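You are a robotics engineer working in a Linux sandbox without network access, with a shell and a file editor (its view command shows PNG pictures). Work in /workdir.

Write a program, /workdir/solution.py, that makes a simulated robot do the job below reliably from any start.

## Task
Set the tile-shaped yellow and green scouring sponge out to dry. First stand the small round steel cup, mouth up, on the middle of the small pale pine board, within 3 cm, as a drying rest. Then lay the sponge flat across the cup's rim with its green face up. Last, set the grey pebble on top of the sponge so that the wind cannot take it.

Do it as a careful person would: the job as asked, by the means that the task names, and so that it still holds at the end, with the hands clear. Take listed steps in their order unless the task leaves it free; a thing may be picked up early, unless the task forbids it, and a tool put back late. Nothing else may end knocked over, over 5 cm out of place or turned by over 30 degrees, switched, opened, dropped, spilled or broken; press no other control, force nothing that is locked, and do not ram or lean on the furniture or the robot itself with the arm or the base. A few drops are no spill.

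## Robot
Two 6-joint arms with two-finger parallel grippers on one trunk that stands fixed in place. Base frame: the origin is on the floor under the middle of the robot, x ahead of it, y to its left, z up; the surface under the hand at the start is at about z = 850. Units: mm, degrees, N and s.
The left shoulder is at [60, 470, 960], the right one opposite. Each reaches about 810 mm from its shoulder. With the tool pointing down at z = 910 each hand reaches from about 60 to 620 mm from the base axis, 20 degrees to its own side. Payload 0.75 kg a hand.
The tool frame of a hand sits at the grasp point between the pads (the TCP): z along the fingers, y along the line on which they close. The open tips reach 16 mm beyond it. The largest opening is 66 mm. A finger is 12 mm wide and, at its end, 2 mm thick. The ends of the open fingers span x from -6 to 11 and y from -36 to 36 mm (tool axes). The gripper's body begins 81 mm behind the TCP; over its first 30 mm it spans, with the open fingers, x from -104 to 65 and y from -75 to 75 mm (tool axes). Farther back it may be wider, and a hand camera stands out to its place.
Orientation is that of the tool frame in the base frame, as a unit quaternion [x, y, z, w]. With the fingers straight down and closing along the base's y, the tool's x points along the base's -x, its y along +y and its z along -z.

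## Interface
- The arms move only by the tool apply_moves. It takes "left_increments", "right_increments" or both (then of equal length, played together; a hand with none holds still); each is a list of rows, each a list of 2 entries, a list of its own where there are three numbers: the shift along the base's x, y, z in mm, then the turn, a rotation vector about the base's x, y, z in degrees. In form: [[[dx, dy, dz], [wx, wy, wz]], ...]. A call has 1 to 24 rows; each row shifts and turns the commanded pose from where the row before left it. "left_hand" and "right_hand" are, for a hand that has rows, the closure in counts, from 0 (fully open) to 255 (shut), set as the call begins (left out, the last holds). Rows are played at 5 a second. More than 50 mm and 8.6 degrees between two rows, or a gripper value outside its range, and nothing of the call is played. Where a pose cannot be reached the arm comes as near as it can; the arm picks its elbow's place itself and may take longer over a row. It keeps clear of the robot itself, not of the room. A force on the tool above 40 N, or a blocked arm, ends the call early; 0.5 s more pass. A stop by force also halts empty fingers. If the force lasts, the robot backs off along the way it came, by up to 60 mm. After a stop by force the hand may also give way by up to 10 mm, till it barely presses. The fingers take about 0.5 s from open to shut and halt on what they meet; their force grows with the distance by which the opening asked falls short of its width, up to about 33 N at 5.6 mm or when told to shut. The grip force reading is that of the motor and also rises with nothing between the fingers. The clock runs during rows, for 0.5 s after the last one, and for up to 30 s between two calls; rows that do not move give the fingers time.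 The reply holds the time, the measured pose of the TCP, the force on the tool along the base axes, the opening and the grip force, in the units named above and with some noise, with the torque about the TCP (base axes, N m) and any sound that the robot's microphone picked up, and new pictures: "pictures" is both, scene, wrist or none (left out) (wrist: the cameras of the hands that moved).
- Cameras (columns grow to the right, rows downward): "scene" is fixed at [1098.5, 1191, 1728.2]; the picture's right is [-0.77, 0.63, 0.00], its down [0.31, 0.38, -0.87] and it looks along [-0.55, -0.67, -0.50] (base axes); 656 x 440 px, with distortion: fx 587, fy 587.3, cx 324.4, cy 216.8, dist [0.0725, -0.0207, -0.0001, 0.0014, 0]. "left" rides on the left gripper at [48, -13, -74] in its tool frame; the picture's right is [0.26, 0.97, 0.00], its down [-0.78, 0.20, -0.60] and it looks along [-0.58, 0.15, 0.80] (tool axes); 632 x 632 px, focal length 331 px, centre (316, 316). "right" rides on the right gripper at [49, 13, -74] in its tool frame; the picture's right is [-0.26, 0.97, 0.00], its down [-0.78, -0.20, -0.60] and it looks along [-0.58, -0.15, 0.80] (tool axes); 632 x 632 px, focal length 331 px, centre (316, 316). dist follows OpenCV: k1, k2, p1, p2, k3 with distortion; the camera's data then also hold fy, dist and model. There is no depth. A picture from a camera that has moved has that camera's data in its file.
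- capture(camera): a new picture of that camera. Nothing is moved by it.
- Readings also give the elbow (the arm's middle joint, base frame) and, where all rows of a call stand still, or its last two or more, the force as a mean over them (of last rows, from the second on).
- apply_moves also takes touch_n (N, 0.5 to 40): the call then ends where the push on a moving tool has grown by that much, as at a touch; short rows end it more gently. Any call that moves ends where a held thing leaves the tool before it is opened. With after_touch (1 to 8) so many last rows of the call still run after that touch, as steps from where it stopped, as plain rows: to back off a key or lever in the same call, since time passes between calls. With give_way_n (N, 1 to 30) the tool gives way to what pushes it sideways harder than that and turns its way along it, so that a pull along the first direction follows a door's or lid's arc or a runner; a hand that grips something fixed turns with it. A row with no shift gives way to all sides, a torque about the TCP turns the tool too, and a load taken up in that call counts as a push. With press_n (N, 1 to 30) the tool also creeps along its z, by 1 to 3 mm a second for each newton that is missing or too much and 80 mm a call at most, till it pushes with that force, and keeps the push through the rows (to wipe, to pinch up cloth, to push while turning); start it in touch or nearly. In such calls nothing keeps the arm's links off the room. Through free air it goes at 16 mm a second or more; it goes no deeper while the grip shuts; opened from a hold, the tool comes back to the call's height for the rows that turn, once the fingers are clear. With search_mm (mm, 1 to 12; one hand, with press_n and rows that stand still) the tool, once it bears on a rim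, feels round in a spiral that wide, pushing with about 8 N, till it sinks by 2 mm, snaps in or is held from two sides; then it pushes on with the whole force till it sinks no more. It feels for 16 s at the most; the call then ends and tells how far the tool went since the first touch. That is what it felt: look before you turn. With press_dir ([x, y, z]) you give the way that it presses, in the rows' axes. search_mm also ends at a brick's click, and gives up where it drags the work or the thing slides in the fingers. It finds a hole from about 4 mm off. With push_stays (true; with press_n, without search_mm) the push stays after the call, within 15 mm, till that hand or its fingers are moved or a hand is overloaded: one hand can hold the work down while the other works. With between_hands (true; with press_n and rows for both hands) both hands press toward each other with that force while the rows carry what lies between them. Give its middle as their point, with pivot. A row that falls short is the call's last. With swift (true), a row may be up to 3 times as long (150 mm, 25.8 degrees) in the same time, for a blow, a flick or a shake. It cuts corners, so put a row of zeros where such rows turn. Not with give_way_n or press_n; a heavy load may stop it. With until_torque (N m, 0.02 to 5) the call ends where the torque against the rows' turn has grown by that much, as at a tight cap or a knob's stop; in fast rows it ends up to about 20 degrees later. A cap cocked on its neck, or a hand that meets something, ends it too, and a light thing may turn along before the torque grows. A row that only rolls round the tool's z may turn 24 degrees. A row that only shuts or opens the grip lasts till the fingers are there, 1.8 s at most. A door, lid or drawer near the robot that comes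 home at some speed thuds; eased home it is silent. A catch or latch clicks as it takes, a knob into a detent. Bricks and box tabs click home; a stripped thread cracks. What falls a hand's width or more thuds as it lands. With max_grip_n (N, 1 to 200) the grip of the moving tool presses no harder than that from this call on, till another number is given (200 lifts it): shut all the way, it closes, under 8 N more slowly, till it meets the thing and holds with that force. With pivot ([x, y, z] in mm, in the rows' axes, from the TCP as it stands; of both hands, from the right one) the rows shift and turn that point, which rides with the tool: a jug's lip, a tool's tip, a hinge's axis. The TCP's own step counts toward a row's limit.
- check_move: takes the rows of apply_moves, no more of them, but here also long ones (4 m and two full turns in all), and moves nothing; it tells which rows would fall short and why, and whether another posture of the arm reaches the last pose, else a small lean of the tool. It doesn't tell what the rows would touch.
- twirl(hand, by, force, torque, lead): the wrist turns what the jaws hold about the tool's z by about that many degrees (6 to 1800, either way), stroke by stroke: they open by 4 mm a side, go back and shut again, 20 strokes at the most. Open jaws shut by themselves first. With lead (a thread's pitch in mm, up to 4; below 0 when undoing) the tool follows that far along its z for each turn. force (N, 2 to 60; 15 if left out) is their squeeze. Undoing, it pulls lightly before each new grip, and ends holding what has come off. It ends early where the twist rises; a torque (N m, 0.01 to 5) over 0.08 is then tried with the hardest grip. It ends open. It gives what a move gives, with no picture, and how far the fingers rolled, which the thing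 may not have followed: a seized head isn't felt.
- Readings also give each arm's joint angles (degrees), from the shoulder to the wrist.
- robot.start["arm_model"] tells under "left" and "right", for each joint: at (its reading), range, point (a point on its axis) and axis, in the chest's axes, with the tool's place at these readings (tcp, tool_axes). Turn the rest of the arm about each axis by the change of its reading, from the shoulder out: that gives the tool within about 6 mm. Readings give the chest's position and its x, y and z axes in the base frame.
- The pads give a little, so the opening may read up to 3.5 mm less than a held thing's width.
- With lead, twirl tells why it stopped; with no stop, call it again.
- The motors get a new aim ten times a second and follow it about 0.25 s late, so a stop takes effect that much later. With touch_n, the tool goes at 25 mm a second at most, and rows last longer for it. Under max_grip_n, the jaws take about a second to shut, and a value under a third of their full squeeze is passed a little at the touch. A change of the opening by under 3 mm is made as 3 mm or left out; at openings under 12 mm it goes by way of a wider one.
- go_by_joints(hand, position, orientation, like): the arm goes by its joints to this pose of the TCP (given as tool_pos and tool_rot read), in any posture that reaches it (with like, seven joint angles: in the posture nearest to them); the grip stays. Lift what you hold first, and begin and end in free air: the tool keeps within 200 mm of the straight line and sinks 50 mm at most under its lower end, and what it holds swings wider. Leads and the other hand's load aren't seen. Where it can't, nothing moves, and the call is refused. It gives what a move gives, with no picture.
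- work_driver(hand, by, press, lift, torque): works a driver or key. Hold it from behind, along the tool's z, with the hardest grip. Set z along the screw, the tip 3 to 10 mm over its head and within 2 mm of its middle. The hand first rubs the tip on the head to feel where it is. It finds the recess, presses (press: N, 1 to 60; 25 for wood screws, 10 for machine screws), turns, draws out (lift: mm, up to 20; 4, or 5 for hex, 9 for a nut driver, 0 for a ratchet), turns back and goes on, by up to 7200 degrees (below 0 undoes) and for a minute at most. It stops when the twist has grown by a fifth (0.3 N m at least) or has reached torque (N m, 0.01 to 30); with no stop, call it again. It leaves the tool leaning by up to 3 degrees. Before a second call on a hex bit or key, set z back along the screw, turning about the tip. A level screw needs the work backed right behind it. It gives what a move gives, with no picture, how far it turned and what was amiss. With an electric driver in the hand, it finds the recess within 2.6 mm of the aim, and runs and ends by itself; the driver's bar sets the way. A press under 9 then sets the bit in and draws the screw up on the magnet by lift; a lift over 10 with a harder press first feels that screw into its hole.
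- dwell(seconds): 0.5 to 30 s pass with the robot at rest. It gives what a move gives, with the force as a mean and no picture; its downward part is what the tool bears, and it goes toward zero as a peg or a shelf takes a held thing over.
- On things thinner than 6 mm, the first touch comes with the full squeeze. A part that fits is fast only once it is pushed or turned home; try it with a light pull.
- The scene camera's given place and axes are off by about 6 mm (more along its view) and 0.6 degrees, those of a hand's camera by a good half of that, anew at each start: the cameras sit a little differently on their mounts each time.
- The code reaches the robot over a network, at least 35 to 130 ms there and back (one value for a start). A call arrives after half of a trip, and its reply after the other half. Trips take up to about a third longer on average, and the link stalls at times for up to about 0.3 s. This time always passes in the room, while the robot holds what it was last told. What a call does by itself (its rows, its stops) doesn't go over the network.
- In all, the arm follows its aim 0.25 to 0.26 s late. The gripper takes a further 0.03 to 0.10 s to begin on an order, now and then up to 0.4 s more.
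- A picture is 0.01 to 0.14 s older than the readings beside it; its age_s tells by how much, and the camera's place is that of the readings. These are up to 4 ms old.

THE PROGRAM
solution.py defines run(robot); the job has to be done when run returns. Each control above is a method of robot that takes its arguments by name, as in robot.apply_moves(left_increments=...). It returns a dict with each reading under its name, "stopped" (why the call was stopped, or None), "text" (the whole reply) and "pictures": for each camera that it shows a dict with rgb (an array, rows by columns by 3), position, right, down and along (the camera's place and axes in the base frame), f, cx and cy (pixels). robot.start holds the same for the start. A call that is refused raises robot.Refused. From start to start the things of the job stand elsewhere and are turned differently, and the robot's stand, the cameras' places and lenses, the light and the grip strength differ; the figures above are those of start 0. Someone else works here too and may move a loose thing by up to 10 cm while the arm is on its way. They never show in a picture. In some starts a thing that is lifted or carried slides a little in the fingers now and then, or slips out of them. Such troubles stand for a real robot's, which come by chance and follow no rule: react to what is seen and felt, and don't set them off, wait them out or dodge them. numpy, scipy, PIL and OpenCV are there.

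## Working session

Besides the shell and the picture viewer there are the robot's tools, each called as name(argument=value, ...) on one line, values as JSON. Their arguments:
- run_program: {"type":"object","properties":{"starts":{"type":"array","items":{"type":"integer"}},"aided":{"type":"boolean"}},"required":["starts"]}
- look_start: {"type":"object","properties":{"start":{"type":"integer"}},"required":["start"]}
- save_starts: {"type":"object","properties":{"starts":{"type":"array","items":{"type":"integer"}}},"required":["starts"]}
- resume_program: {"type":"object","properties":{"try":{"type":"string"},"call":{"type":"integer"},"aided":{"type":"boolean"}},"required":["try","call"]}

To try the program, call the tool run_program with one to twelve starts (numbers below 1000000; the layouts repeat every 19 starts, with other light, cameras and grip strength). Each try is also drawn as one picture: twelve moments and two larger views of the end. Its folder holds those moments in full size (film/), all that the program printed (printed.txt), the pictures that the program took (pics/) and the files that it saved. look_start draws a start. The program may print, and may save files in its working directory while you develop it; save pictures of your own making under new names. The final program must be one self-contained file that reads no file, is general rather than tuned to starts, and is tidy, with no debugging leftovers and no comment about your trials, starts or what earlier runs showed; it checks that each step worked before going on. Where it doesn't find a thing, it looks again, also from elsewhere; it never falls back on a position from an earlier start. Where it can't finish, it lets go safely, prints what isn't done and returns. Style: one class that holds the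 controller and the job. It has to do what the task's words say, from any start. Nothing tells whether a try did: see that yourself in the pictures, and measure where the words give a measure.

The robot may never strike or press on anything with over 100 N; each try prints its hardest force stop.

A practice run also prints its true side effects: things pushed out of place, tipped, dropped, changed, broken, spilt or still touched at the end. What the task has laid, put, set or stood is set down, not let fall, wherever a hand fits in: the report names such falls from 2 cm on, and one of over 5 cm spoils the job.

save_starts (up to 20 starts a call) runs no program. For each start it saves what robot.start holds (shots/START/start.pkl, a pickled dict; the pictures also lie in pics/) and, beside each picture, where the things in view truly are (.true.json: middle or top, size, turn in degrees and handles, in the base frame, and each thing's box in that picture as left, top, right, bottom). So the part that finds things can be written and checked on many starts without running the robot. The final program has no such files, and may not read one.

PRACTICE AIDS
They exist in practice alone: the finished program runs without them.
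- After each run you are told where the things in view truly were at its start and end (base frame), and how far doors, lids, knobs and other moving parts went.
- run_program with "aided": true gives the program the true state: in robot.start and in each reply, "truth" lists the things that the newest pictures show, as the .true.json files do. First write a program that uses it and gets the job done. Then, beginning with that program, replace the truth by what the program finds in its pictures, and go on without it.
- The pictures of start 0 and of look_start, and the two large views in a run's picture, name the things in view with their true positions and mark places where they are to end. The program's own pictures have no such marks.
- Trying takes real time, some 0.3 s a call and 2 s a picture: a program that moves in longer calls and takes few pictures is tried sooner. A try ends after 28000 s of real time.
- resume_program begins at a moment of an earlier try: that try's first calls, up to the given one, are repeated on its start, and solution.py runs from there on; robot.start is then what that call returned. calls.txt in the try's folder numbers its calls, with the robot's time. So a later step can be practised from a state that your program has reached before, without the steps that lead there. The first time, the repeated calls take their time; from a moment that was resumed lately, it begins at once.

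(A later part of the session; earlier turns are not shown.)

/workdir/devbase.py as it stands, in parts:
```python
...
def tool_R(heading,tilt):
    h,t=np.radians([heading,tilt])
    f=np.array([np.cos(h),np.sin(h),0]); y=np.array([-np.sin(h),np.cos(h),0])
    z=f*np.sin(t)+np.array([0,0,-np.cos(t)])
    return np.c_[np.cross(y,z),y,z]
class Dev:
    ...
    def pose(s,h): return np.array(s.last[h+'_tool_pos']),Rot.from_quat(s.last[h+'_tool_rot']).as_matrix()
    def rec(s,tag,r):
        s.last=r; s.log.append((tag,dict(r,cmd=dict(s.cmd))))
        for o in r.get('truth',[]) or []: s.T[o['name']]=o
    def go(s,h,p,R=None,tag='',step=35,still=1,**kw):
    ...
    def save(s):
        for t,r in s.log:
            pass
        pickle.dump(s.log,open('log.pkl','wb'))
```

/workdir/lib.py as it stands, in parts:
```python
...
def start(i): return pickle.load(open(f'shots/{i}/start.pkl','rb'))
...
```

```bash
cd /workdir; ls runs/002_start0 runs/002_start0/pics | head -80; cut -c1-260 runs/002_start0/printed.txt | grep -v -E '^(right_|chest)' | tail -n +3; head -20 runs/002_start0/calls.txt | cut -c1-200
```

```text
runs/002_start0:
calls.txt
film
film.png
log.pkl
pics
printed.txt
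solution.py

runs/002_start0/pics:
000_left.json
000_left.png
000_right.json
000_right.png
000_scene.json
000_scene.png
002_left.json
002_left.png
004_left.json
004_left.png
005_left.json
005_left.png
006_left.json
006_left.png
006_scene.json
006_scene.png
008_left.json
008_left.png
009_left.json
009_left.png
010_left.json
010_left.png
012_left.json
012_left.png
012_scene.json
012_scene.png
014_left.json
014_left.png
015_left.json
015_left.png
017_left.json
017_left.png
017_scene.json
017_scene.png
019_left.json
019_left.png
032_left.json
032_left.png
033_left.json
033_left.png
039_right.json
039_right.png
040_right.json
040_right.png
041_right.json
041_right.png
043_right.json
043_right.png
043_scene.json
043_scene.png
046_scene.json
046_scene.png
park right t 3.0 cmd [ 330. -450. 1060.] err [3.6 0.  2.3] [0.6 0.5 0. ] F [14.9, 2.3, 4.6] w 66.0 0.0 
pastry ring t0 high left t 6.8 cmd [501.  300.5 995. ] err [0.2 1.2 1. ] [0.7 0.1 0.2] F [-16.9, 6.6, -5.6] w 66.0 0.0 
pastry ring t0 low left t 8.2 cmd [557. 279. 915.] err [-5.3  1.8 -1.6] [0.9 0.5 0.2] F [-19.1, 6.8, -0.8] w 66.0 0.0 
pastry ring t40 high left t 10.1 cmd [463.7 314.9 965. ] err [ 0.2 -1.2 -9.8] [1.  1.4 0.4] F [12.4, -5.8, -1.7] w 66.0 0.0 
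pastry ring t40 low left t 11.5 cmd [519.7 293.3 915. ] err [-5.7  0.9 -1.8] [0.8 0.3 0.3] F [-11.2, 3.3, 1.8] w 66.0 0.1 
up left t 12.9 cmd [501.  300.5 995. ] err [ -4.3   1.8 -15.5] [1.6 1.5 0.6] F [0.7, 0.1, -8.5] w 66.0 0.1 
cloth weight t0 high left t 14.7 cmd [330.8 268.8 997. ] err [ 1.5 -2.8 -3.6] [1.3 0.3 0.1] F [10.4, -7.9, -0.4] w 66.0 0.1 
cloth weight t0 low left t 16.1 cmd [379. 233. 917.] err [-4.3 -0.5  1.6] [ 0.9 -0.1 -0.2] F [-9.1, 8.1, 0.1] w 66.0 0.0 
cloth weight t40 high left t 18.1 cmd [298.7 292.6 967. ] err [-0.5 -1.   0.1] [1.  0.5 0.7] F [9.8, -5.2, 1.5] w 66.0 0.0 
cloth weight t40 low left t 19.5 cmd [346.9 256.9 917. ] err [-4.4  0.2  1.6] [0.7 0.  0.4] F [-8.4, 7.0, 2.8] w 66.0 0.2 
up left t 20.9 cmd [330.8 268.8 997. ] err [-2.1  1.  -7.8] [1.4 0.4 0.4] F [3.0, -0.4, -8.8] w 66.0 0.0 
pine board t0 high left t 22.8 cmd [425.7 118.  987. ] err [ 0.6  2.  -1. ] [ 1.  -0.4  0.3] F [-15.6, 14.9, -6.2] w 66.0 0.0 
pine board t40 high left t 25.0 cmd [469.   76.3 957. ] err [ -1.9   0.4 -17.7] [2.  1.4 0.3] F [12.9, -12.3, -1.5] w 66.0 0.0 
pine board t40 low left t 26.4 cmd [512.2  34.7 907. ] err [-4.2  2.5 -2.7] [1.1 0.  0.3] F [-12.0, 12.5, -0.1] w 66.0 0.0 
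up left t 27.8 cmd [497.8  48.6 987. ] err [ -1.5   0.6 -26.2] [2.4 1.5 0.7] F [-1.2, 1.8, -7.3] w 66.0 0.1 
time: 27.8
left_tool_pos: [496.3, 49.2, 960.8]
left_tool_rot: [0.359, 0.903, -0.081, 0.221]
left_wrist_force: [-1.2, 1.8, -7.3]
left_wrist_torque: [-0.23, -0.26, 0.03]
left_grip_width: 66.0
left_grasp_force: 0.1
left_joint angles: [44.3, 34.0, 0.0, 63.1, -1.3, 55.7, 1.3]
left_elbow: [215.0, 317.9, 1176.1]
left joints allow a turn about the tool's z of: [170.0, -170.0]
pre left t 29.2 cmd [512.2  34.7 907. ] err [-0.9 -0.2  2.1] [ 0.6 -0.3  0.4] F [3.4, -2.4, 4.7] w 0.0 25.8 
down left t 30.4 cmd [512.2  34.7 897. ] err [-0.2 -0.1  1.4] [ 0.6 -0.3  0.5] F [1.7, -2.5, 5.5] w 0.0 26.0 
down left t 31.6 cmd [512.2  34.7 893. ] err [-0.4  0.4  0.4] [ 0.6 -0.3  0.5] F [0.2, -0.2, 5.2] w 0.0 25.8 
down left t 32.7 cmd [512.2  34.7 889. ] err [-0.6  0.9  0.9] [ 0.6 -0.4  0.4] F [1.6, -1.6, 5.0] w 0.0 25.9 
down left t 33.9 cmd [512.2  34.7 885. ] err [-1.   1.3  0.5] [ 0.6 -0.4  0.4] F [2.5, -2.3, 5.8] w 0.0 25.9 
down left t 35.1 cmd [512.2  34.7 881. ] err [-0.5  0.8  4.2] [ 0.3 -0.7  0.5] F [3.2, -4.1, 8.5] w 0.0 25.6 
down left t 36.2 cmd [512.2  34.7 877. ] err [-0.1  0.1  8.5] [ 0.  -0.9  0.4] F [-1.5, 1.3, 9.2] w 0.0 25.5 
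down left t 37.4 cmd [512.2  34.7 873. ] err [ 0.9 -0.7 12.1] [-0.3 -1.4  0.4] F [-0.4, 0.7, 11.9] w 0.0 25.5 
down left t 38.6 cmd [512.2  34.7 869. ] err [ 1.9 -1.4 16.1] [-0.6 -1.6  0.5] F [-2.6, 3.5, 13.0] w 0.0 25.4 
down left t 39.8 cmd [512.2  34.7 865. ] err [ 2.7 -2.3 20.3] [-0.9 -1.9  0.4] F [-2.3, 3.3, 15.5] w 0.0 25.8 
down left t 41.0 cmd [512.2  34.7 861. ] err [ 3.2 -2.8 24.3] [-1.1 -2.2  0.5] F [0.0, 0.7, 17.7] w 0.0 25.5 
up left t 42.1 cmd [512.2  34.7 907. ] err [ -3.8   4.6 -21.3] [1.8 1.  0.7] F [1.7, -1.7, -5.4] w 0.0 25.9 
touch left t 43.3 cmd [512.2  34.7 852. ] err [-3.5  4.4 34.2] [1.9 0.7 0.6] F [-1.1, 1.1, 0.8] w 0.0 26.0 stopped in row 3 (left hand): the force on the tool changed by as much as was asked; the commanded pose now lies on the row's line, as far along as the t
time: 43.3
left_tool_pos: [508.7, 39.1, 886.2]
left_tool_rot: [0.351, 0.877, -0.114, 0.307]
left_wrist_force: [-1.1, 1.1, 0.8]
left_wrist_torque: [0.19, 0.2, 0.01]
left_grip_width: 0.0
left_grasp_force: 26.0
left_joint angles: [44.2, 36.2, 0.0, 78.2, -2.6, 27.5, 2.4]
left_elbow: [220.9, 313.1, 1166.9]
left joints allow a turn about the tool's z of: [170.0, -170.0]
stopped in row 3 (left hand): the force on the tool changed by as much as was asked; the commanded pose now lies on the row's line, as far along as the tool got
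time: 44.5
left_tool_pos: [508.5, 38.3, 886.6]
left_tool_rot: [0.35, 0.877, -0.117, 0.308]
left_wrist_force: [-1.8, 0.3, 1.2]
left_mean force: [-1.37, 0.86, 1.17]
left_wrist_torque: [0.29, 0.22, 0.03]
left_grip_width: 0.0
left_grasp_force: 25.8
left_joint angles: [44.2, 36.2, 0.0, 78.1, -2.2, 27.2, 2.3]
left_elbow: [220.9, 313.1, 1166.9]
left joints allow a turn about the tool's z of: [170.0, -170.0]
time: 45.6
left_tool_pos: [510.3, 37.2, 925.3]
left_tool_rot: [0.35, 0.882, -0.112, 0.296]
left_wrist_force: [0.3, -0.3, -7.1]
left_wrist_torque: [-0.13, -0.26, -0.02]
left_grip_width: 0.0
left_grasp_force: 25.7
left_joint angles: [44.2, 34.3, 0.0, 73.0, -1.8, 35.8, 2.0]
left_elbow: [216.0, 317.9, 1173.9]
left joints allow a turn about the tool's z of: [170.0, -170.0]
park left t 49.2 cmd [ 330.  450. 1060.] err [ 4.  -5.  24.3] [-0.2 -1.7 -0.5] F [2.2, -2.2, -6.3] w 66.0 0.0 
scouring sponge t0 high right t 52.6 cmd [ 528. -271.  995.] err [-1.4 -0.9 -1.5] [-0.1  1.9 -0.4] F [-11.2, -4.8, -1.2] w 66.0 0.0 
scouring sponge t0 low right t 54.0 cmd [ 528. -211.  915.] err [ 0.6 -2.3  3. ] [0.  1.5 0. ] F [-4.4, -4.7, 3.9] w 66.0 0.1 
scouring sponge t40 high right t 56.0 cmd [ 528. -311.  965.] err [  1.7   1.  -15.4] [-0.4  2.7  0.5] F [21.4, 2.9, -2.5] w 66.0 0.0 
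scouring sponge t40 low right t 57.3 cmd [ 528. -251.  915.] err [-0.2 -0.6  6. ] [0.  0.6 0.8] F [3.0, -0.7, 5.2] w 66.0 0.1 
{'stopped': None, 'text': 'right hand would fall short: row 1 (row 1: the arm is stretched; short by 282.0 mm and 0.0 degrees; no clear posture reaches the last pose from here)', 'right hand would fall short': 'row 1 (row 1: the arm is stretched; short by 282.
{'stopped': None, 'text': 'every row is in reach', 'every row is in reach': '', 'truth': [{'name': 'pastry ring', 'centre': [557.0, 279.0, 865.0], 'size': [72.0, 62.0, 31.0], 'yaw': -51.0, 'tilt': 0, 'foot_top_z': [850.0, 881.0]}, {'name': 'pine board', 'centr
dict_keys(['stopped', 'text', 'taken', 'truth', 'pictures']) taken
1 3.0 s apply_moves
2 6.8 s apply_moves
3 8.2 s apply_moves
4 10.1 s apply_moves
5 11.5 s apply_moves
6 12.9 s apply_moves
7 14.7 s apply_moves
8 16.1 s apply_moves
9 18.1 s apply_moves
10 19.5 s apply_moves
11 20.9 s apply_moves
12 22.8 s apply_moves
13 25.0 s apply_moves
14 26.4 s apply_moves
15 27.8 s apply_moves
16 29.2 s apply_moves
17 30.4 s apply_moves
18 31.6 s apply_moves
19 32.7 s apply_moves
20 33.9 s apply_moves
```

View /workdir/runs/002_start0/film.png

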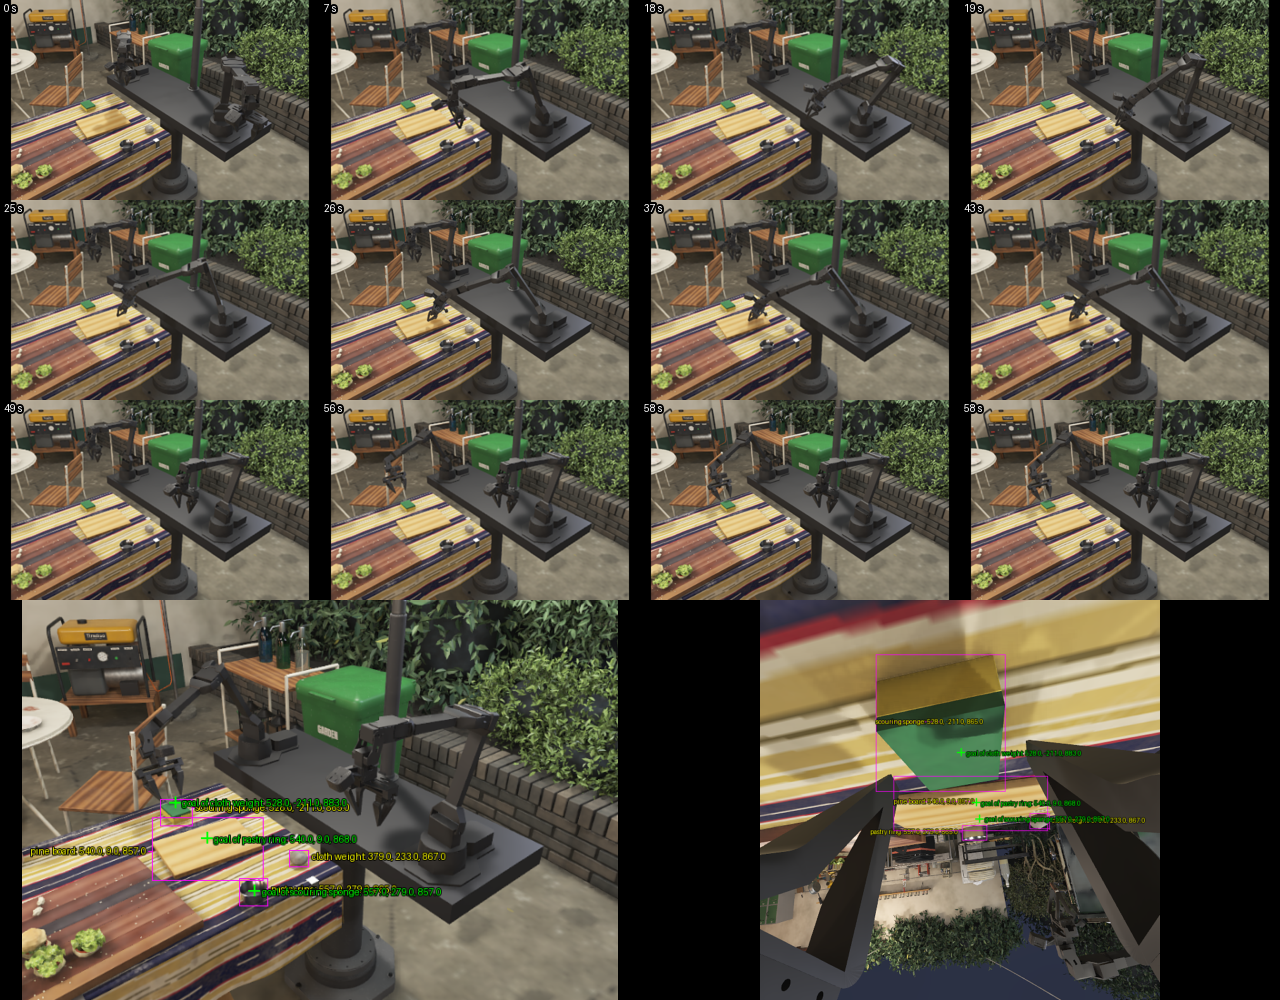

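```bash
cd /workdir; cat > mont.py <<'E'
import sys,cv2,numpy as np,os
def mont(ims,out,cols=4,size=400,labels=None):
    L=[]
    for k,im in enumerate(ims):
        h,w=im.shape[:2]; s=size/max(h,w)
        x=np.zeros((size,size,3),np.uint8); r=cv2.resize(im,None,fx=s,fy=s,interpolation=cv2.INTER_AREA if s<1 else cv2.INTER_CUBIC)[:size,:size]; x[:r.shape[0],:r.shape[1]]=r
        if labels: cv2.putText(x,labels[k],(3,16),0,0.5,(0,0,0),3); cv2.putText(x,labels[k],(3,16),0,0.5,(255,255,0),1)
        L.append(x)
    while len(L)%cols: L.append(np.zeros_like(L[0]))
    cv2.imwrite(out,np.vstack([np.hstack(L[j:j+cols]) for j in range(0,len(L),cols)]))
if __name__=='__main__':
    fs=sys.argv[4:]
    mont([cv2.imread(f) for f in fs],sys.argv[1],int(sys.argv[2]),int(sys.argv[3]),[os.path.basename(f)[:-4] for f in fs])
E
cd runs/002_start0/pics; python3 /workdir/mont.py /workdir/pics/a.png 4 400 002_left.png 004_left.png 005_left.png 006_left.png 008_left.png 009_left.png 010_left.png 012_left.png 014_left.png 015_left.png 019_left.png 033_left.png 039_right.png 040_right.png 041_right.png 043_right.png
```

```text
(no output)
```

View /workdir/pics/a.png

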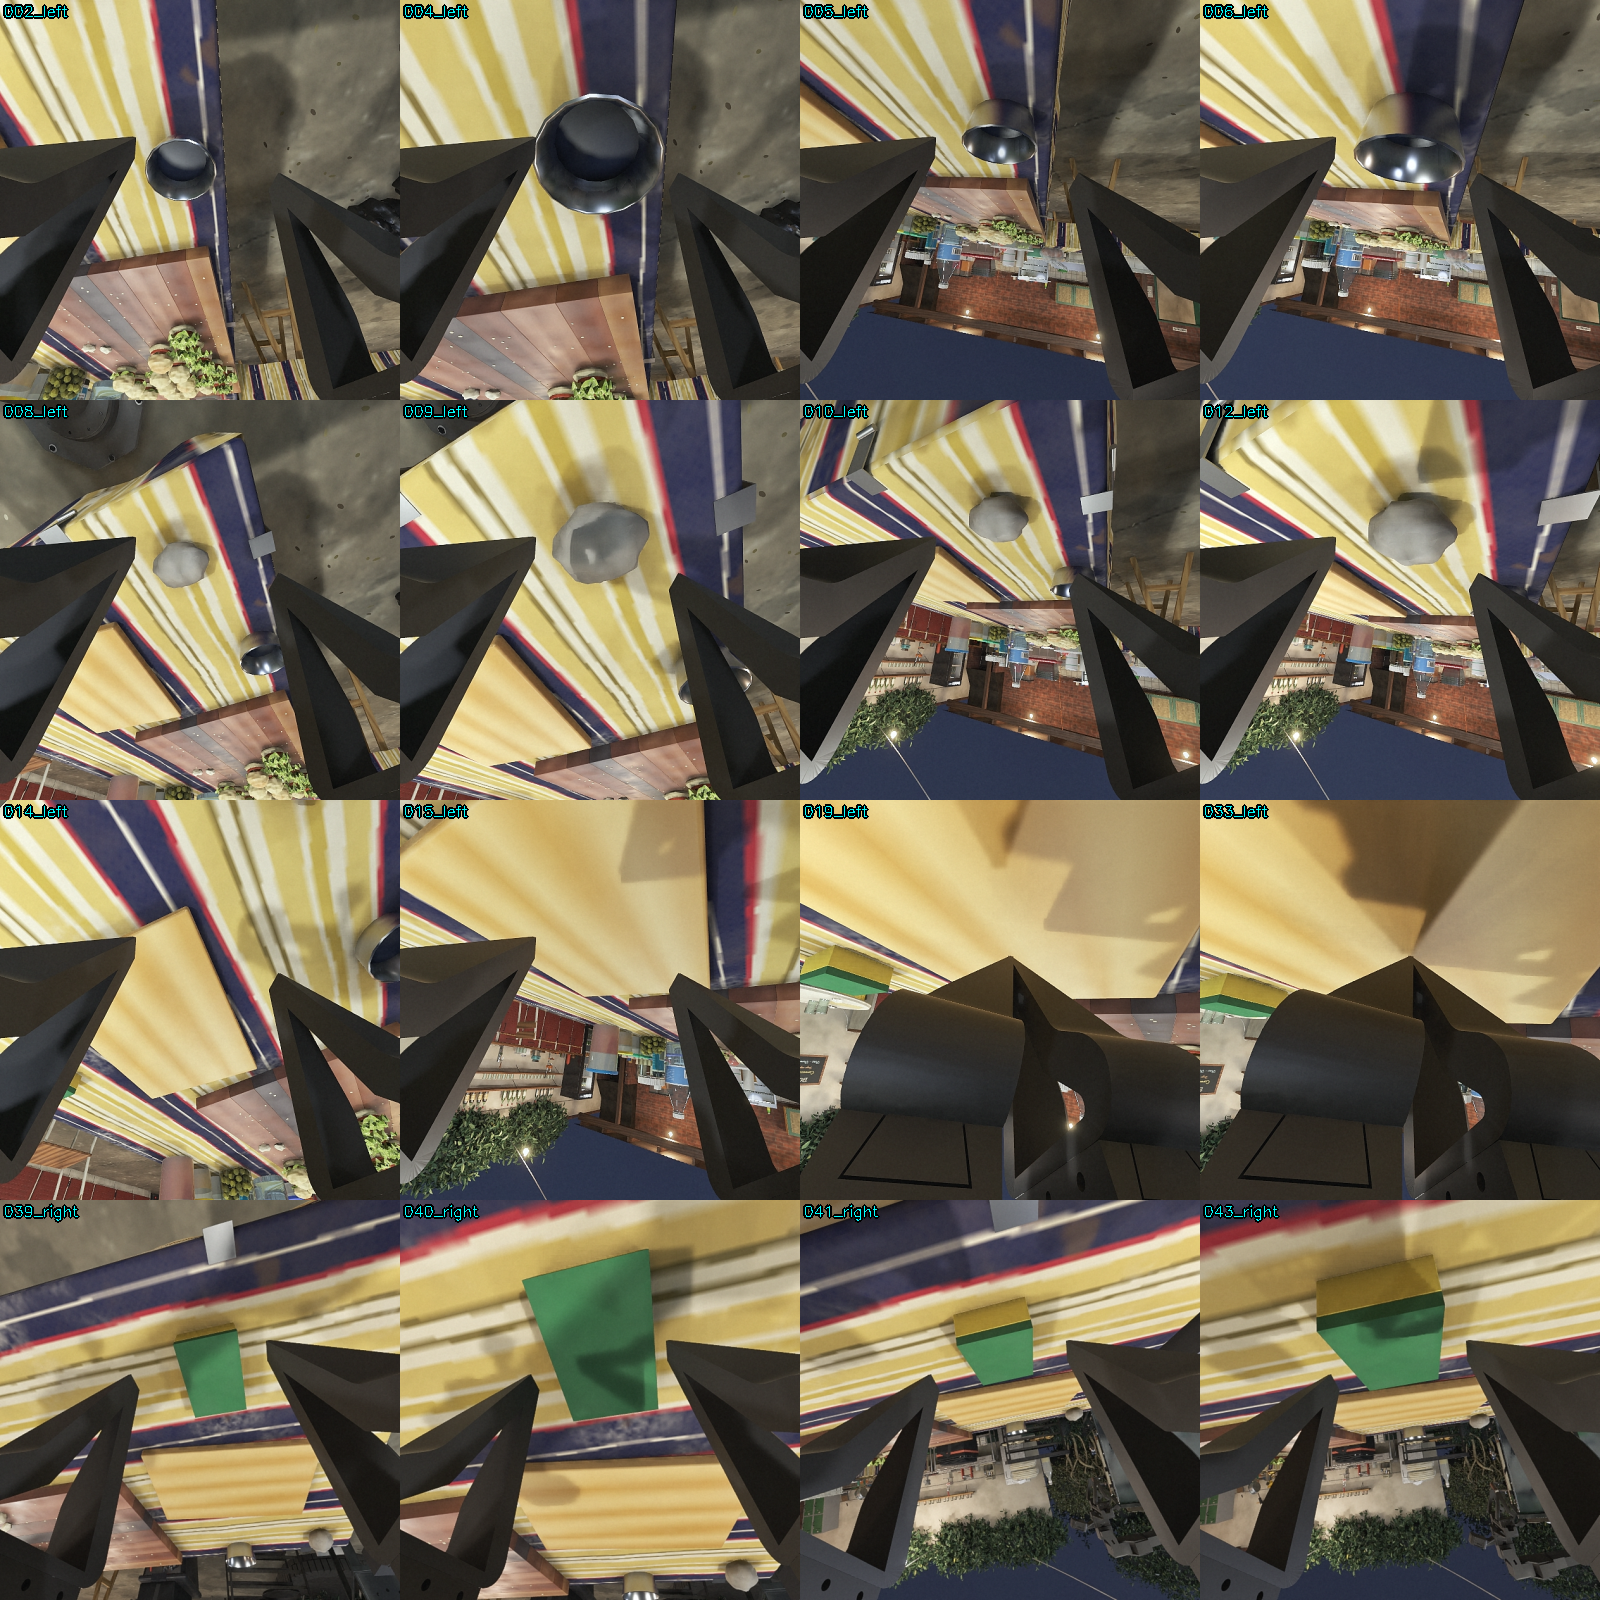

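```bash
cd /workdir; cat > kin.py <<'E'
import numpy as np
from scipy.spatial.transform import Rotation as Rot
class Arm:
    def __init__(s,start,h):
        m=start['arm_model'][h]; k=[0,1,3,4,5,6]
        s.k=k; s.o=np.array(start['chest position'])
        s.at=np.array(m['at'])[k]; s.ax=np.array(m['axis'])[k]; s.ax/=np.linalg.norm(s.ax,axis=1)[:,None]
        s.pt=np.array(m['point'])[k]+s.o; s.rng=np.array(m['range'])[k]
        s.p0=np.array(m['tcp'])+s.o; s.R0=Rot.from_matrix(np.array(m['tool_axes']).T).as_matrix()
    def fk(s,q,jac=False):
        R=np.eye(3);t=np.zeros(3);A=[];P=[]
        for a,p,d in zip(s.ax,s.pt,np.radians(q-s.at)):
            A.append(R@a);P.append(R@p+t)
            r=Rot.from_rotvec(a*d).as_matrix(); t=t+R@(p-r@p); R=R@r
        p=R@s.p0+t
        if jac:
            A=np.array(A);P=np.array(P)
            return p,R@s.R0,np.vstack([np.cross(A,p-P).T*np.pi/180,A.T])
        return p,R@s.R0
    def ik(s,p,R,q):
        q=np.array(q,float)
        for i in range(30):
            pp,RR,J=s.fk(q,True)
            e=np.r_[p-pp,Rot.from_matrix(R@RR.T).as_rotvec(degrees=True)]
            if np.abs(e).max()<1e-3: break
            q=q+np.clip(np.linalg.solve(J.T@J+1e-4*np.eye(6),J.T@e),-15,15)
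        return q
E
cat > a2.py <<'E'
import pickle,sys,numpy as np
from kin import *
np.set_printoptions(suppress=True,linewidth=200,precision=2)
L=pickle.load(open(sys.argv[1]+'/log.pkl','rb')); st=L[0][1]
for h in('left','right'):
    A=Arm(st,h); qp=A.at
    for t,r in L[1:]:
        q=np.array(r[h+'_joint angles'])[A.k]
        if np.abs(q-qp).max()<0.15: continue
        p,R,J=A.fk(q,True); qc=A.ik(*r['cmd'][h],q)
        W=np.r_[r[h+'_wrist_force'],np.array(r[h+'_wrist_torque'])*1000]
        tau=(J[:3].T@W[:3]*180/np.pi+J[3:].T@W[3:])/1000
        print(h[0],t[-10:].ljust(10),'fk',np.abs(p-r[h+'_tool_pos']).max().round(1),'dq',(q-qp).round(0),'cmd-q',qc-q,'tau',tau); qp=q
E
python3 a2.py runs/002_start0
```

```text
l ng t0 high fk 0.3 dq [ 71.  21. -11.  -1. -11.  50.] cmd-q [-0.07 -0.19  0.51  0.59 -0.68 -0.24] tau [-0.05  1.64  5.23  0.07  3.27 -0.02]
l ing t0 low fk 0.8 dq [ 0. 15. -9.  0. -5.  0.] cmd-q [-0.17  0.74 -1.66  0.59  0.16 -0.34] tau [ 0.27  1.63  5.46  0.17  4.31 -0.01]
l g t40 high fk 0.2 dq [  0. -40.  62.  -2. -60.   3.] cmd-q [-0.56 -1.46  0.32  2.67 -0.43 -3.01] tau [ 0.4   1.04 -3.17  0.   -1.57 -0.03]
l ng t40 low fk 0.3 dq [ 0. 13. -8. -2. -7.  2.] cmd-q [-0.67  0.53 -0.91  4.57 -0.28 -4.71] tau [0.43 0.07 3.56 0.12 1.95 0.04]
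l up         fk 0.5 dq [ -0.  -5. -12.   3.  28.  -3.] cmd-q [-0.57 -0.98 -1.24  1.99  0.16 -2.03] tau [-0.14  3.67  2.73  0.04  0.37  0.02]
l ht t0 high fk 0.4 dq [16. -7.  2.  1. 35. -1.] cmd-q [-0.67 -1.32  0.86  0.9  -0.51 -0.93] tau [ 0.02  0.23 -3.73 -0.11 -2.96  0.02]
l ght t0 low fk 0.2 dq [  0.  14.  -3.   0. -11.   0.] cmd-q [-0.78  0.34 -0.17  0.8  -0.73 -0.93] tau [-0.36  0.81  4.23 -0.19  2.77 -0.03]
l t t40 high fk 0.7 dq [  1. -42.  44.  -3. -40.   4.] cmd-q [-1.35 -0.55  0.72  3.94 -1.33 -4.87] tau [-0.53 -0.01 -3.32 -0.16 -1.49  0.03]
l ht t40 low fk 0.3 dq [ -0.  18.  -4.  -4. -16.   4.] cmd-q [-1.26  0.78 -0.18  8.2  -1.17 -9.03] tau [-0.25 -0.16  3.18  0.05  1.71  0.04]
l up         fk 0.1 dq [ -0.  -8. -13.   6.  32.  -7.] cmd-q [-0.96 -0.65 -0.61  2.18 -0.   -2.31] tau [-0.52  2.71  2.3  -0.07  0.08  0.08]
l rd t0 high fk 0.5 dq [  6.  51. -71.   1.  48.  -2.] cmd-q [-0.18 -0.06  0.01  0.89 -0.21 -0.43] tau [ 0.    2.23  5.78 -0.03  3.96  0.02]
l d t40 high fk 0.3 dq [  0.  -9.  33.  -1. -61.   1.] cmd-q [-0.38 -1.83  0.29  1.58 -0.93 -1.62] tau [-0.1   0.88 -3.92  0.03 -2.24  0.05]
l rd t40 low fk 0.6 dq [  0.  12. -13.  -0.  -1.   0.] cmd-q [-0.38  0.37 -0.96  1.98 -0.27 -1.82] tau [-0.42  0.99  4.66 -0.03  2.66  0.01]
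l up         fk 0.3 dq [  0.  -1. -15.   1.  27.  -0.] cmd-q [-0.38 -2.2  -0.43  1.29 -0.13 -1.33] tau [-0.31  4.08  2.95 -0.06  0.7   0.03]
l pre        fk 0.5 dq [  0.   1.  14.  -1. -27.   1.] cmd-q [-0.38  0.17  0.14  2.08 -0.57 -1.92] tau [-0.35 -2.78 -2.61 -0.12 -0.85 -0.06]
l down       fk 0.4 dq [-0.  1.  0.  0. -2.  0.] cmd-q [-0.28  0.06  0.29  2.08 -0.51 -1.92] tau [ 0.38 -3.24 -2.63  0.04 -0.77  0.  ]
l down       fk 0.5 dq [ 0.  0.  0.  0. -1.  0.] cmd-q [-0.28 -0.02  0.13  2.08 -0.38 -2.02] tau [ 0.02 -2.88 -1.77  0.02 -0.31  0.01]
l down       fk 0.4 dq [ 0.  0.  0. -0. -1.  0.] cmd-q [-0.28  0.22 -0.14  2.38 -0.14 -2.32] tau [-0.03 -2.87 -2.22  0.02 -0.57  0.05]
l down       fk 0.3 dq [ 0.  0.  0.  0. -1.  0.] cmd-q [-0.28  0.36 -0.42  2.38 -0.1  -2.32] tau [-0.09 -3.48 -2.87  0.01 -0.86  0.04]
l down       fk 0.3 dq [ 0.  0.  0.  0. -1.  0.] cmd-q [-0.28  0.6  -0.42  2.38  0.05 -2.32] tau [ 0.44 -5.32 -4.45 -0.01 -1.49 -0.02]
l down       fk 0.3 dq [ 0.  0.  0.  0. -0.  0.] cmd-q [-0.28  0.96 -0.32  2.38  0.   -2.32] tau [ 0.07 -5.18 -2.69 -0.01 -0.45 -0.01]
l down       fk 0.7 dq [ 0.  0.  0.  0. -1.  0.] cmd-q [-0.28  1.22 -0.14  2.38  0.16 -2.32] tau [-0.14 -6.97 -4.12 -0.02 -0.99  0.02]
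l down       fk 0.3 dq [ 0.  0.  0. -0. -0.  0.] cmd-q [-0.28  1.38  0.04  2.58  0.12 -2.62] tau [-0.47 -7.44 -3.6  -0.04 -0.64  0.04]
l down       fk 1.0 dq [ 0.  0.  0. -0. -1.  0.] cmd-q [-0.28  1.65  0.1   2.68  0.18 -2.62] tau [-0.54 -9.03 -4.69 -0.06 -1.02  0.04]
l down       fk 0.5 dq [ 0.  0.  0. -0. -0.  0.] cmd-q [-0.28  2.03  0.15  2.78  0.15 -2.72] tau [ -0.37 -10.68  -6.55  -0.08  -1.83   0.02]
l up         fk 0.3 dq [ 0. -1. -1.  0.  6. -0.] cmd-q [-0.28 -1.23 -1.36  2.38  0.63 -2.42] tau [ 0.    2.81  1.09 -0.   -0.08  0.01]
l touch      fk 0.5 dq [ 0.  0.  0. -0. -0.  0.] cmd-q [-0.28  3.61  1.35  2.58 -6.82 -2.42] tau [-0.03 -0.11  0.4   0.    0.42  0.  ]
l still      fk 0.7 dq [ 0.  0. -0.  0. -0. -0.] cmd-q [-0.28  3.61  1.45  2.18 -6.52 -2.32] tau [ 0.61 -0.28  0.3   0.06  0.44 -0.02]
l up60       fk 0.2 dq [ 0. -2. -5.  0.  9. -0.] cmd-q [ -0.28   5.51   6.55   1.78 -15.12  -2.02] tau [ 0.03  4.14  2.5  -0.06  0.51 -0.06]
l park       fk 0.2 dq [-39. -51.  30.   2.  56.   3.] cmd-q [-0.95  0.2   4.48 -0.   -2.94 -0.6 ] tau [ 0.54  1.68  1.14  0.52 -0.79  0.01]
l e t40 high fk 0.2 dq [-0. -0. -0.  0.  0. -0.] cmd-q [-0.85  0.3   4.68 -0.   -3.04 -0.5 ] tau [ 0.24  1.26  0.19  0.27 -1.    0.  ]
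r park       fk 0.3 dq [-50. -43.  50.   1.  -7. -50.] cmd-q [ 0.53 -1.02  1.3  -0.6  -0.73  0.49] tau [ 0.3  -0.1  -4.79  0.21 -3.36  0.03]
r ng t0 high fk 0.4 dq [ 0. -0.  0.  0.  0. -0.] cmd-q [ 0.53 -0.92  1.1  -0.7  -0.73  0.59] tau [ 0.19 -0.02 -3.73  0.08 -2.58  0.01]
r up         fk 0.3 dq [-0. -0.  0.  0.  0.  0.] cmd-q [ 0.63 -0.72  1.   -0.7  -0.83  0.59] tau [-0.13  0.47 -2.33 -0.17 -1.97  0.01]
r d t40 high fk 0.3 dq [ 0. -0.  0.  0.  0.  0.] cmd-q [ 0.63 -0.52  0.9  -0.7  -0.83  0.59] tau [ 0.13  0.81 -0.91  0.06 -1.23 -0.  ]
r down       fk 0.5 dq [ 0. -0.  0.  0.  0.  0.] cmd-q [ 0.63 -0.32  0.9  -0.7  -0.93  0.59] tau [-0.03  0.39 -1.03  0.   -0.93  0.05]
r ge t0 high fk 0.3 dq [ 19.  49. -52.  -0.   4. -70.] cmd-q [ 0.24 -1.09  1.53 -0.64 -2.12 -0.1 ] tau [-0.06  0.57  2.99 -0.05  2.8   0.04]
r nge t0 low fk 0.3 dq [ 6.  8.  1.  0. -9.  5.] cmd-q [ 0.47 -0.84  2.14 -0.64 -2.47  0.53] tau [-1.04 -1.46  0.63 -0.43  1.6  -0.03]
r e t40 high fk 0.2 dq [-25. -12.  24.  41.  -9. -36.] cmd-q [-0.15 -2.8   1.69  0.44 -1.41 -0.77] tau [-2.3   0.71 -4.87  0.64 -4.63  0.02]
r ge t40 low fk 0.7 dq [ 7.  2.  2.  2. -9.  0.] cmd-q [ 0.17 -0.13  1.48  0.55 -1.94 -0.75] tau [-0.65 -2.47 -2.06  0.39 -0.14 -0.1 ]
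```

```bash
cd /workdir; cat > aided1.py <<'E'
SH={'left':np.array([60,470,960.]),'right':np.array([60,-470,960.])}
def head(h,c): v=np.array(c[:2])-SH[h][:2]; return np.degrees(np.arctan2(v[1],v[0]))
def fw(a): return np.array([np.cos(np.radians(a)),np.sin(np.radians(a)),0])
def wd(h,p,R): return np.linalg.norm(p-199.7*R[:,2]-SH[h])
def near(a,ref): return ref+(a-ref+90)%180-90
UP=np.array([0,0,1.])
class Job(Dev):
    def reach(s,h,p,R,tag,tol=1.5,n=3,**kw):
        pics=kw.pop('pictures',None)
        if not hasattr(s,'off'): s.off={'left':np.zeros(3),'right':np.zeros(3)}
        for i in range(n):
            r=s.go(h,p+s.off[h],R,tag,**kw)
            e=p-s.pose(h)[0]
            if np.abs(e).max()<tol: break
            s.off[h]=np.clip(s.off[h]+e,-25,25)
        if pics:
            for c in ([h,'scene'] if pics=='both' else [h]):
                r=s.r.capture(camera=c); s.rec(tag,dict(s.last,pictures=r['pictures'],truth=r['truth']))
    def show(s,n): print('   ',{k:v for k,v in s.T[n].items() if k not in('box','size')})
    def move(s,h,n,grip,a0,dest,force):
        a1=head(h,dest)
        for t in range(0,51,5):
            if wd(h,grip(a0)+c0(s,n),tool_R(a0,t))<582 and wd(h,grip(a1)+dest+20*UP,tool_R(a1,t))<582: break
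        print('==',n,'tilt',t,a0,a1)
        R=tool_R(a0,t); back=UP-fw(a0)*np.tan(np.radians(t))*.6
        g=grip(a0)+c0(s,n)
        s.off={'left':np.zeros(3),'right':np.zeros(3)}
        s.go(h,g+back*130-40*fw(a0),R,'hover',pictures='wrist',**{h+'_hand':0 if n!='pastry ring' else 60})
        g=grip(a0)+c0(s,n)
        s.reach(h,g+back*80,R,'mid',n=1,pictures='wrist'); s.off[h][2]=0
        g=grip(a0)+c0(s,n)
        s.reach(h,g+back*40,R,'low',pictures='wrist')
        s.reach(h,g,R,'grip',pictures='wrist',step=15)
        s.go(h,s.cmd[h][0],R,'shut',still=6,max_grip_n=force,pictures='wrist',**{h+'_hand':255}); s.show(n)
        rel=s.pose(h)[0]-c0(s,n); print('rel',rel,grip(a0))
        s.off[h]=np.zeros(3)
        zc=max(g[2],(grip(a1)+dest)[2])+60
        s.go(h,[g[0],g[1],zc],R,'lift',pictures='wrist'); s.show(n)
        R=tool_R(a1,t); g=grip(a1)+dest
        s.go(h,[g[0],g[1],zc]-15*fw(a1),R,'over',pictures='both',step=25); s.show(n)
        s.reach(h,g+20*UP,R,'above',pictures='wrist'); s.show(n)
        p=s.cmd[h][0]
        for k in range(1,12):
            z0=s.pose(h)[0][2]
            s.go(h,p-UP*(10+4*k),R,'down')
            if z0-s.pose(h)[0][2]<1 and k>1: break
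        s.go(h,s.cmd[h][0]+UP*8,R,'ease',pictures='wrist'); s.show(n)
        s.go(h,s.cmd[h][0],R,'open',still=3,pictures='wrist',**{h+'_hand':0 if n!='pastry ring' else 120}); s.show(n)
        s.go(h,s.cmd[h][0]+UP*60-15*fw(a1),R,'out',pictures='wrist'); s.show(n)
        s.go(h,s.cmd[h][0]+UP*60-120*fw(a1),tool_R(a1,10),'away',pictures='both',**{h+'_hand':0}); s.show(n)
        s.go(h,[330,400 if h=='left' else -400,1060],tool_R(0,0),'park',pictures='scene')
def c0(s,n): return np.array(s.T[n]['centre'])
def run(robot):
    d=Job(robot)
    try:
        d.go('right',[330,-400,1060],tool_R(0,0),'park')
        n='pastry ring'
        d.move('left',n,lambda a:fw(a-90)*32+UP*10,head('left',c0(d,n)),c0(d,'pine board')+UP*23.5,15)
        n='scouring sponge'; k=np.array(d.T[n]['corners']); e=k[1]-k[0]
        if np.linalg.norm(e)<70: e=k[2]-k[1]
        a=near(np.degrees(np.arctan2(e[1],e[0])),head('right',c0(d,n)))
        d.move('right',n,lambda a:UP*8-12*fw(a),a,c0(d,'pastry ring')+UP*31,10)
        n='cloth weight'
        a=near(d.T[n]['yaw'],head('left',c0(d,n)))
        d.move('left',n,lambda a:UP*3,a,c0(d,'scouring sponge')+UP*32,20)
    finally: d.save()
E
cat devbase.py aided1.py > solution.py
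```

```text
(no output)
```

run_program(starts=[0], aided=true)

```text
start 0: the program ran to its end; ended at 113 s after 83 calls; force stops 0; side effects: table sponge doesn't lie flat; picture: runs/003_start0/film.png
truly, at the start (base frame, mm): pastry ring middle [557.0, 279.0, 865.0], turned -51.0 degrees; pine board middle [541.0, 7.0, 857.0], turned -96.0 degrees; scouring sponge middle [528.0, -211.0, 865.0]; cloth weight middle [379.0, 233.0, 867.0], turned 81.0 degrees
truly, at the end (base frame, mm): pastry ring middle [549.0, 128.0, 865.0], turned -83.0 degrees; pine board middle [536.0, 2.0, 857.0], turned -96.0 degrees; scouring sponge middle [514.0, 105.0, 894.0]; cloth weight middle [373.0, 221.0, 867.0], turned 93.0 degrees
8, -8.9] w 0.0 9.8 
    {'name': 'cloth weight', 'centre': [373.0, 221.0, 867.0], 'yaw': 93.0, 'tilt': 0, 'foot_top_z': [850.0, 885.0]}
over left t 95.9 cmd [522.8 138.7 991. ] err [ 7.5 53.5  2.5] [ 1.5 -1.5  4.4] F [-18.7, 12.8, -6.2] w 0.0 9.9 
    {'name': 'cloth weight', 'centre': [373.0, 221.0, 867.0], 'yaw': 93.0, 'tilt': 0, 'foot_top_z': [850.0, 885.0]}
above left t 97.1 cmd [535. 130. 951.] err [ 7.1 53.2  4.2] [ 1.9 -1.3  4.5] F [-10.0, 8.1, -0.1] w 0.0 9.3 
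above left t 98.1 cmd [527.9 105.  946.8] err [ 6.8 53.6  3.6] [ 1.9 -1.6  4.6] F [-19.5, 14.1, -5.2] w 0.0 9.4 
above left t 99.0 cmd [528.2 105.  947.4] err [ 6.6 53.5  2.9] [ 1.9 -1.6  4.6] F [2.6, -2.1, 2.6] w 0.0 9.9 
    {'name': 'cloth weight', 'centre': [373.0, 221.0, 867.0], 'yaw': 93.0, 'tilt': 0, 'foot_top_z': [850.0, 885.0]}
down left t 100.1 cmd [528.2 105.  933.4] err [ 6.1 53.9  4.8] [ 1.9 -1.6  4.6] F [6.4, -3.2, 5.6] w 0.0 10.1 
down left t 101.1 cmd [528.2 105.  929.4] err [ 6.  53.6  5.4] [ 1.9 -1.6  4.7] F [6.2, -3.0, 5.7] w 0.0 9.9 
down left t 102.0 cmd [528.2 105.  925.4] err [ 6.8 53.2  7.6] [ 1.6 -1.9  4.6] F [3.1, -1.5, 5.6] w 0.0 9.3 
down left t 103.0 cmd [528.2 105.  921.4] err [ 6.1 53.5  7.1] [ 1.7 -1.7  4.6] F [4.3, -1.4, 5.3] w 0.0 10.0 
down left t 104.0 cmd [528.2 105.  917.4] err [ 6.  53.5  7.6] [ 1.8 -1.8  4.6] F [4.9, -3.2, 6.9] w 0.0 9.9 
down left t 105.0 cmd [528.2 105.  913.4] err [ 6.8 53.1 11.4] [ 1.6 -2.   4.6] F [2.5, -2.1, 7.4] w 0.0 10.2 
ease left t 105.9 cmd [528.2 105.  921.4] err [ 5.1 54.2  4.2] [ 2.  -1.5  4.6] F [-17.2, 12.8, 0.1] w 0.0 9.9 
    {'name': 'cloth weight', 'centre': [373.0, 221.0, 867.0], 'yaw': 93.0, 'tilt': 0, 'foot_top_z': [850.0, 885.0]}
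open left t 107.7 cmd [528.2 105.  921.4] err [ 6.  54.2  5.6] [ 1.9 -1.6  4.6] F [-15.0, 9.6, -1.4] w 66.0 0.2 
    {'name': 'cloth weight', 'centre': [373.0, 221.0, 867.0], 'yaw': 93.0, 'tilt': 0, 'foot_top_z': [850.0, 885.0]}
out left t 108.9 cmd [516.  113.7 981.4] err [  6.2  53.8 -18.5] [3.3 0.3 4.8] F [-0.1, 0.9, -7.8] w 66.0 0.1 
    {'name': 'cloth weight', 'centre': [373.0, 221.0, 867.0], 'yaw': 93.0, 'tilt': 0, 'foot_top_z': [850.0, 885.0]}
away left t 110.5 cmd [ 418.4  183.6 1041.4] err [10.4 51.5 -2.1] [ 2.4 -0.8  4.5] F [14.0, -10.8, 2.7] w 66.0 0.0 
    {'name': 'cloth weight', 'centre': [373.0, 221.0, 867.0], 'yaw': 93.0, 'tilt': 0, 'foot_top_z': [850.0, 885.0]}
park left t 112.7 cmd [ 330.  400. 1060.] err [11.5 52.   6.3] [3.3 0.  3.8] F [12.2, -2.0, 3.2] w 66.0 0.1
```

```bash
cd /workdir; cut -c1-420 runs/003_start0/printed.txt | head -45
```

```text
park right t 2.8 cmd [ 330. -400. 1060.] err [4.  2.1 3.1] [0.5 0.5 0. ] F [14.6, 5.1, 4.4] w 66.0 0.0 
== pastry ring tilt 30 -21.022059089573915 -43.90762810529722
hover left t 6.6 cmd [ 466.1  279.6 1005. ] err [-2.7  2.6 -0.3] [0.8 0.3 0.5] F [-9.2, 5.1, -1.0] w 50.0 0.0 
mid left t 8.0 cmd [519.7 259.1 955. ] err [-7.2  1.9 -2.6] [0.8 0.4 0.5] F [-11.0, 3.5, 0.7] w 50.0 0.0 
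low left t 9.2 cmd [539.7 252.2 915. ] err [-7.4  1.5 -4.4] [0.9 0.4 0.2] F [-11.7, 6.3, 1.1] w 50.0 0.0 
low left t 10.2 cmd [540.  252.6 919.4] err [-6.4  1.  -6.1] [0.8 0.4 0.3] F [-10.8, 5.0, -2.3] w 50.0 0.0 
low left t 11.1 cmd [539.  253.1 921.1] err [-5.6  0.8 -7.5] [1.  0.6 0.3] F [-8.2, 3.6, -3.0] w 50.0 0.0 
grip left t 12.6 cmd [551.9 248.1 881.1] err [-7.8  0.8 -1.9] [0.8 0.4 0.3] F [-12.5, 5.4, 3.0] w 50.0 0.0 
grip left t 13.6 cmd [553.4 248.3 876.9] err [-7.4  1.1 -1.4] [1.  0.4 0.4] F [-12.6, 5.7, 2.2] w 50.0 0.0 
shut left t 17.7 cmd [553.4 248.3 876.9] err [-5.1  1.3 -0.8] [1.1 0.1 0.3] F [-5.6, 3.2, 3.1] w 8.2 13.1 
    {'name': 'pastry ring', 'centre': [559.0, 273.0, 865.0], 'yaw': -58.0, 'tilt': 0, 'foot_top_z': [850.0, 881.0]}
rel [-10.7 -23.4  11.1] [-11.47927536 -29.8701563   10.        ]
lift left t 19.6 cmd [545.5 249.1 950.5] err [ -5.8  -0.3 -20.7] [1.7 2.  0.1] F [0.7, 0.3, -9.1] w 8.0 25.0 
    {'name': 'pastry ring', 'centre': [551.0, 273.0, 919.0], 'yaw': -58.0, 'tilt': 1, 'foot_top_z': [903.0, 935.0]}
over left t 22.5 cmd [508.   -5.7 950.5] err [ 6.4 52.6 -3.6] [ 1.1 -0.1  5.3] F [-2.3, 4.1, -0.7] w 0.0 14.9 stopped in row 9 (left hand): the held thing left the tool; the commanded pose is now the measured one
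    {'name': 'pastry ring', 'centre': [550.0, 132.0, 873.0], 'yaw': -81.0, 'tilt': 15, 'foot_top_z': [847.0, 899.0]}
above left t 23.7 cmd [518.8 -16.1 910.5] err [ 5.1 53.6  1.9] [ 1.2 -0.2  5.2] F [-15.3, 14.9, 0.2] w 0.0 15.5 
above left t 24.7 cmd [513.7 -41.1 908.6] err [ 5.7 53.7  1.7] [ 0.8 -0.4  5.2] F [-15.8, 19.3, -1.1] w 0.0 14.8 
above left t 25.7 cmd [513.1 -41.1 908.8] err [ 6.  53.5  1.5] [ 0.8 -0.4  5.2] F [-15.4, 17.3, -2.6] w 0.0 15.1 
    {'name': 'pastry ring', 'centre': [550.0, 132.0, 873.0], 'yaw': -81.0, 'tilt': 15, 'foot_top_z': [847.0, 899.0]}
down left t 26.7 cmd [513.1 -41.1 894.8] err [ 6.8 52.1  6.4] [ 0.6 -0.6  5.2] F [3.6, -2.4, 5.8] w 0.0 14.7 
down left t 27.7 cmd [513.1 -41.1 890.8] err [ 6.4 52.2  5.4] [ 0.5 -0.6  5. ] F [2.7, -3.7, 5.3] w 0.0 15.3 
down left t 28.6 cmd [513.1 -41.1 886.8] err [ 6.7 52.   6.2] [ 0.5 -0.7  5. ] F [2.6, -3.1, 6.2] w 0.0 14.8 
down left t 29.6 cmd [513.1 -41.1 882.8] err [ 5.8 52.4  5.5] [ 0.5 -0.6  5. ] F [3.2, -4.0, 5.5] w 0.0 15.1 
down left t 30.6 cmd [513.1 -41.1 878.8] err [ 6.1 52.2  6.1] [ 0.6 -0.7  5.2] F [2.1, -3.6, 6.3] w 0.0 14.6 
down left t 31.6 cmd [513.1 -41.1 874.8] err [ 7.1 51.6 10. ] [ 0.2 -1.1  5. ] F [9.3, -10.1, 10.5] w 0.0 14.7 
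ease left t 32.5 cmd [513.1 -41.1 882.8] err [ 7.  51.7  2.2] [ 0.3 -1.1  5.1] F [5.7, -6.3, 1.7] w 0.0 15.3 
    {'name': 'pastry ring', 'centre': [550.0, 132.0, 873.0], 'yaw': -81.0, 'tilt': 15, 'foot_top_z': [847.0, 899.0]}
open left t 34.1 cmd [513.1 -41.1 882.8] err [11.3 57.4  3.2] [ 0.2 -1.   5.6] F [16.6, -13.7, 7.3] w 34.5 0.1 
    {'name': 'pastry ring', 'centre': [549.0, 128.0, 865.0], 'yaw': -83.0, 'tilt': 0, 'foot_top_z': [850.0, 881.0]}
out left t 35.3 cmd [502.3 -30.7 942.8] err [  6.8  54.7 -20.5] [1.7 0.6 5.4] F [16.8, -17.0, -1.0] w 35.0 0.2 
    {'name': 'pastry ring', 'centre': [549.0, 128.0, 865.0], 'yaw': -83.0, 'tilt': 0, 'foot_top_z': [850.0, 881.0]}
away left t 36.9 cmd [ 415.9   52.6 1002.8] err [11.4 48.5 -8.2] [ 3.  -1.   4.6] F [11.7, -12.8, 0.4] w 66.0 0.0 
    {'name': 'pastry ring', 'centre': [549.0, 128.0, 865.0], 'yaw': -83.0, 'tilt': 0, 'foot_top_z': [850.0, 881.0]}
park left t 39.9 cmd [ 330.  400. 1060.] err [ 9.  51.5  6.2] [3.3 0.3 3.7] F [11.3, -2.2, 2.6] w 66.0 0.1 
== scouring sponge tilt 50 90.0 50.72624914754257
hover right t 43.7 cmd [ 528. -356. 1003.] err [-1.6  0.3 -0.3] [-0.4  1.6  0.3] F [-18.7, 2.4, -2.9] w 66.0 0.0 
mid right t 45.1 cmd [ 528.  -280.2  953. ] err [ 0.9 -1.4  4.9] [-0.3  0.8  0.5] F [2.9, -0.9, 6.2] w 66.0 0.1 
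low right t 46.3 cmd [ 527.1 -250.2  913. ] err [2.8 0.4 5. ] [-0.3  0.8  0.5] F [3.2, -1.6, 5.9] w 66.0 0.1 
low right t 47.3 cmd [ 525.2 -252.   908. ] err [1.4 1.9 3.9] [-0.3  0.9  0.8] F [4.6, 0.0, 5.4] w 66.0 0.1 
low right t 48.3 cmd [ 526.6 -253.5  909.1] err [0.2 2.6 1.9] [-0.3  0.9  0.7] F [-10.3, -0.5, 2.2] w 66.0 0.0 
grip right t 49.9 cmd [ 527.8 -225.6  871.1] err [ 4.7 -5.9  9.3] [ 0.   0.2 -0.5] F [-2.0, -5.4, 7.5] w 66.0 0.0 
grip right t 50.9 cmd [ 523.3 -217.1  863.7] err [  9.2 -10.3  14. ] [ 0.3 -0.  -0.9] F [13.6, -7.4, 13.8] w 66.0 0.2 
grip right t 51.9 cmd [ 518.8 -212.7  859. ] err [ 13.7 -15.2  18.8] [ 0.5 -0.4 -1.7] F [13.6, -12.6, 17.1] w 66.0 0.2 
shut right t 55.6 cmd [ 518.8 -212.7  859. ] err [ 10.7 -12.4  18.3] [ 0.6 -0.1 -1.6] F [-5.8, -12.5, 15.3] w 48.0 7.7 
```

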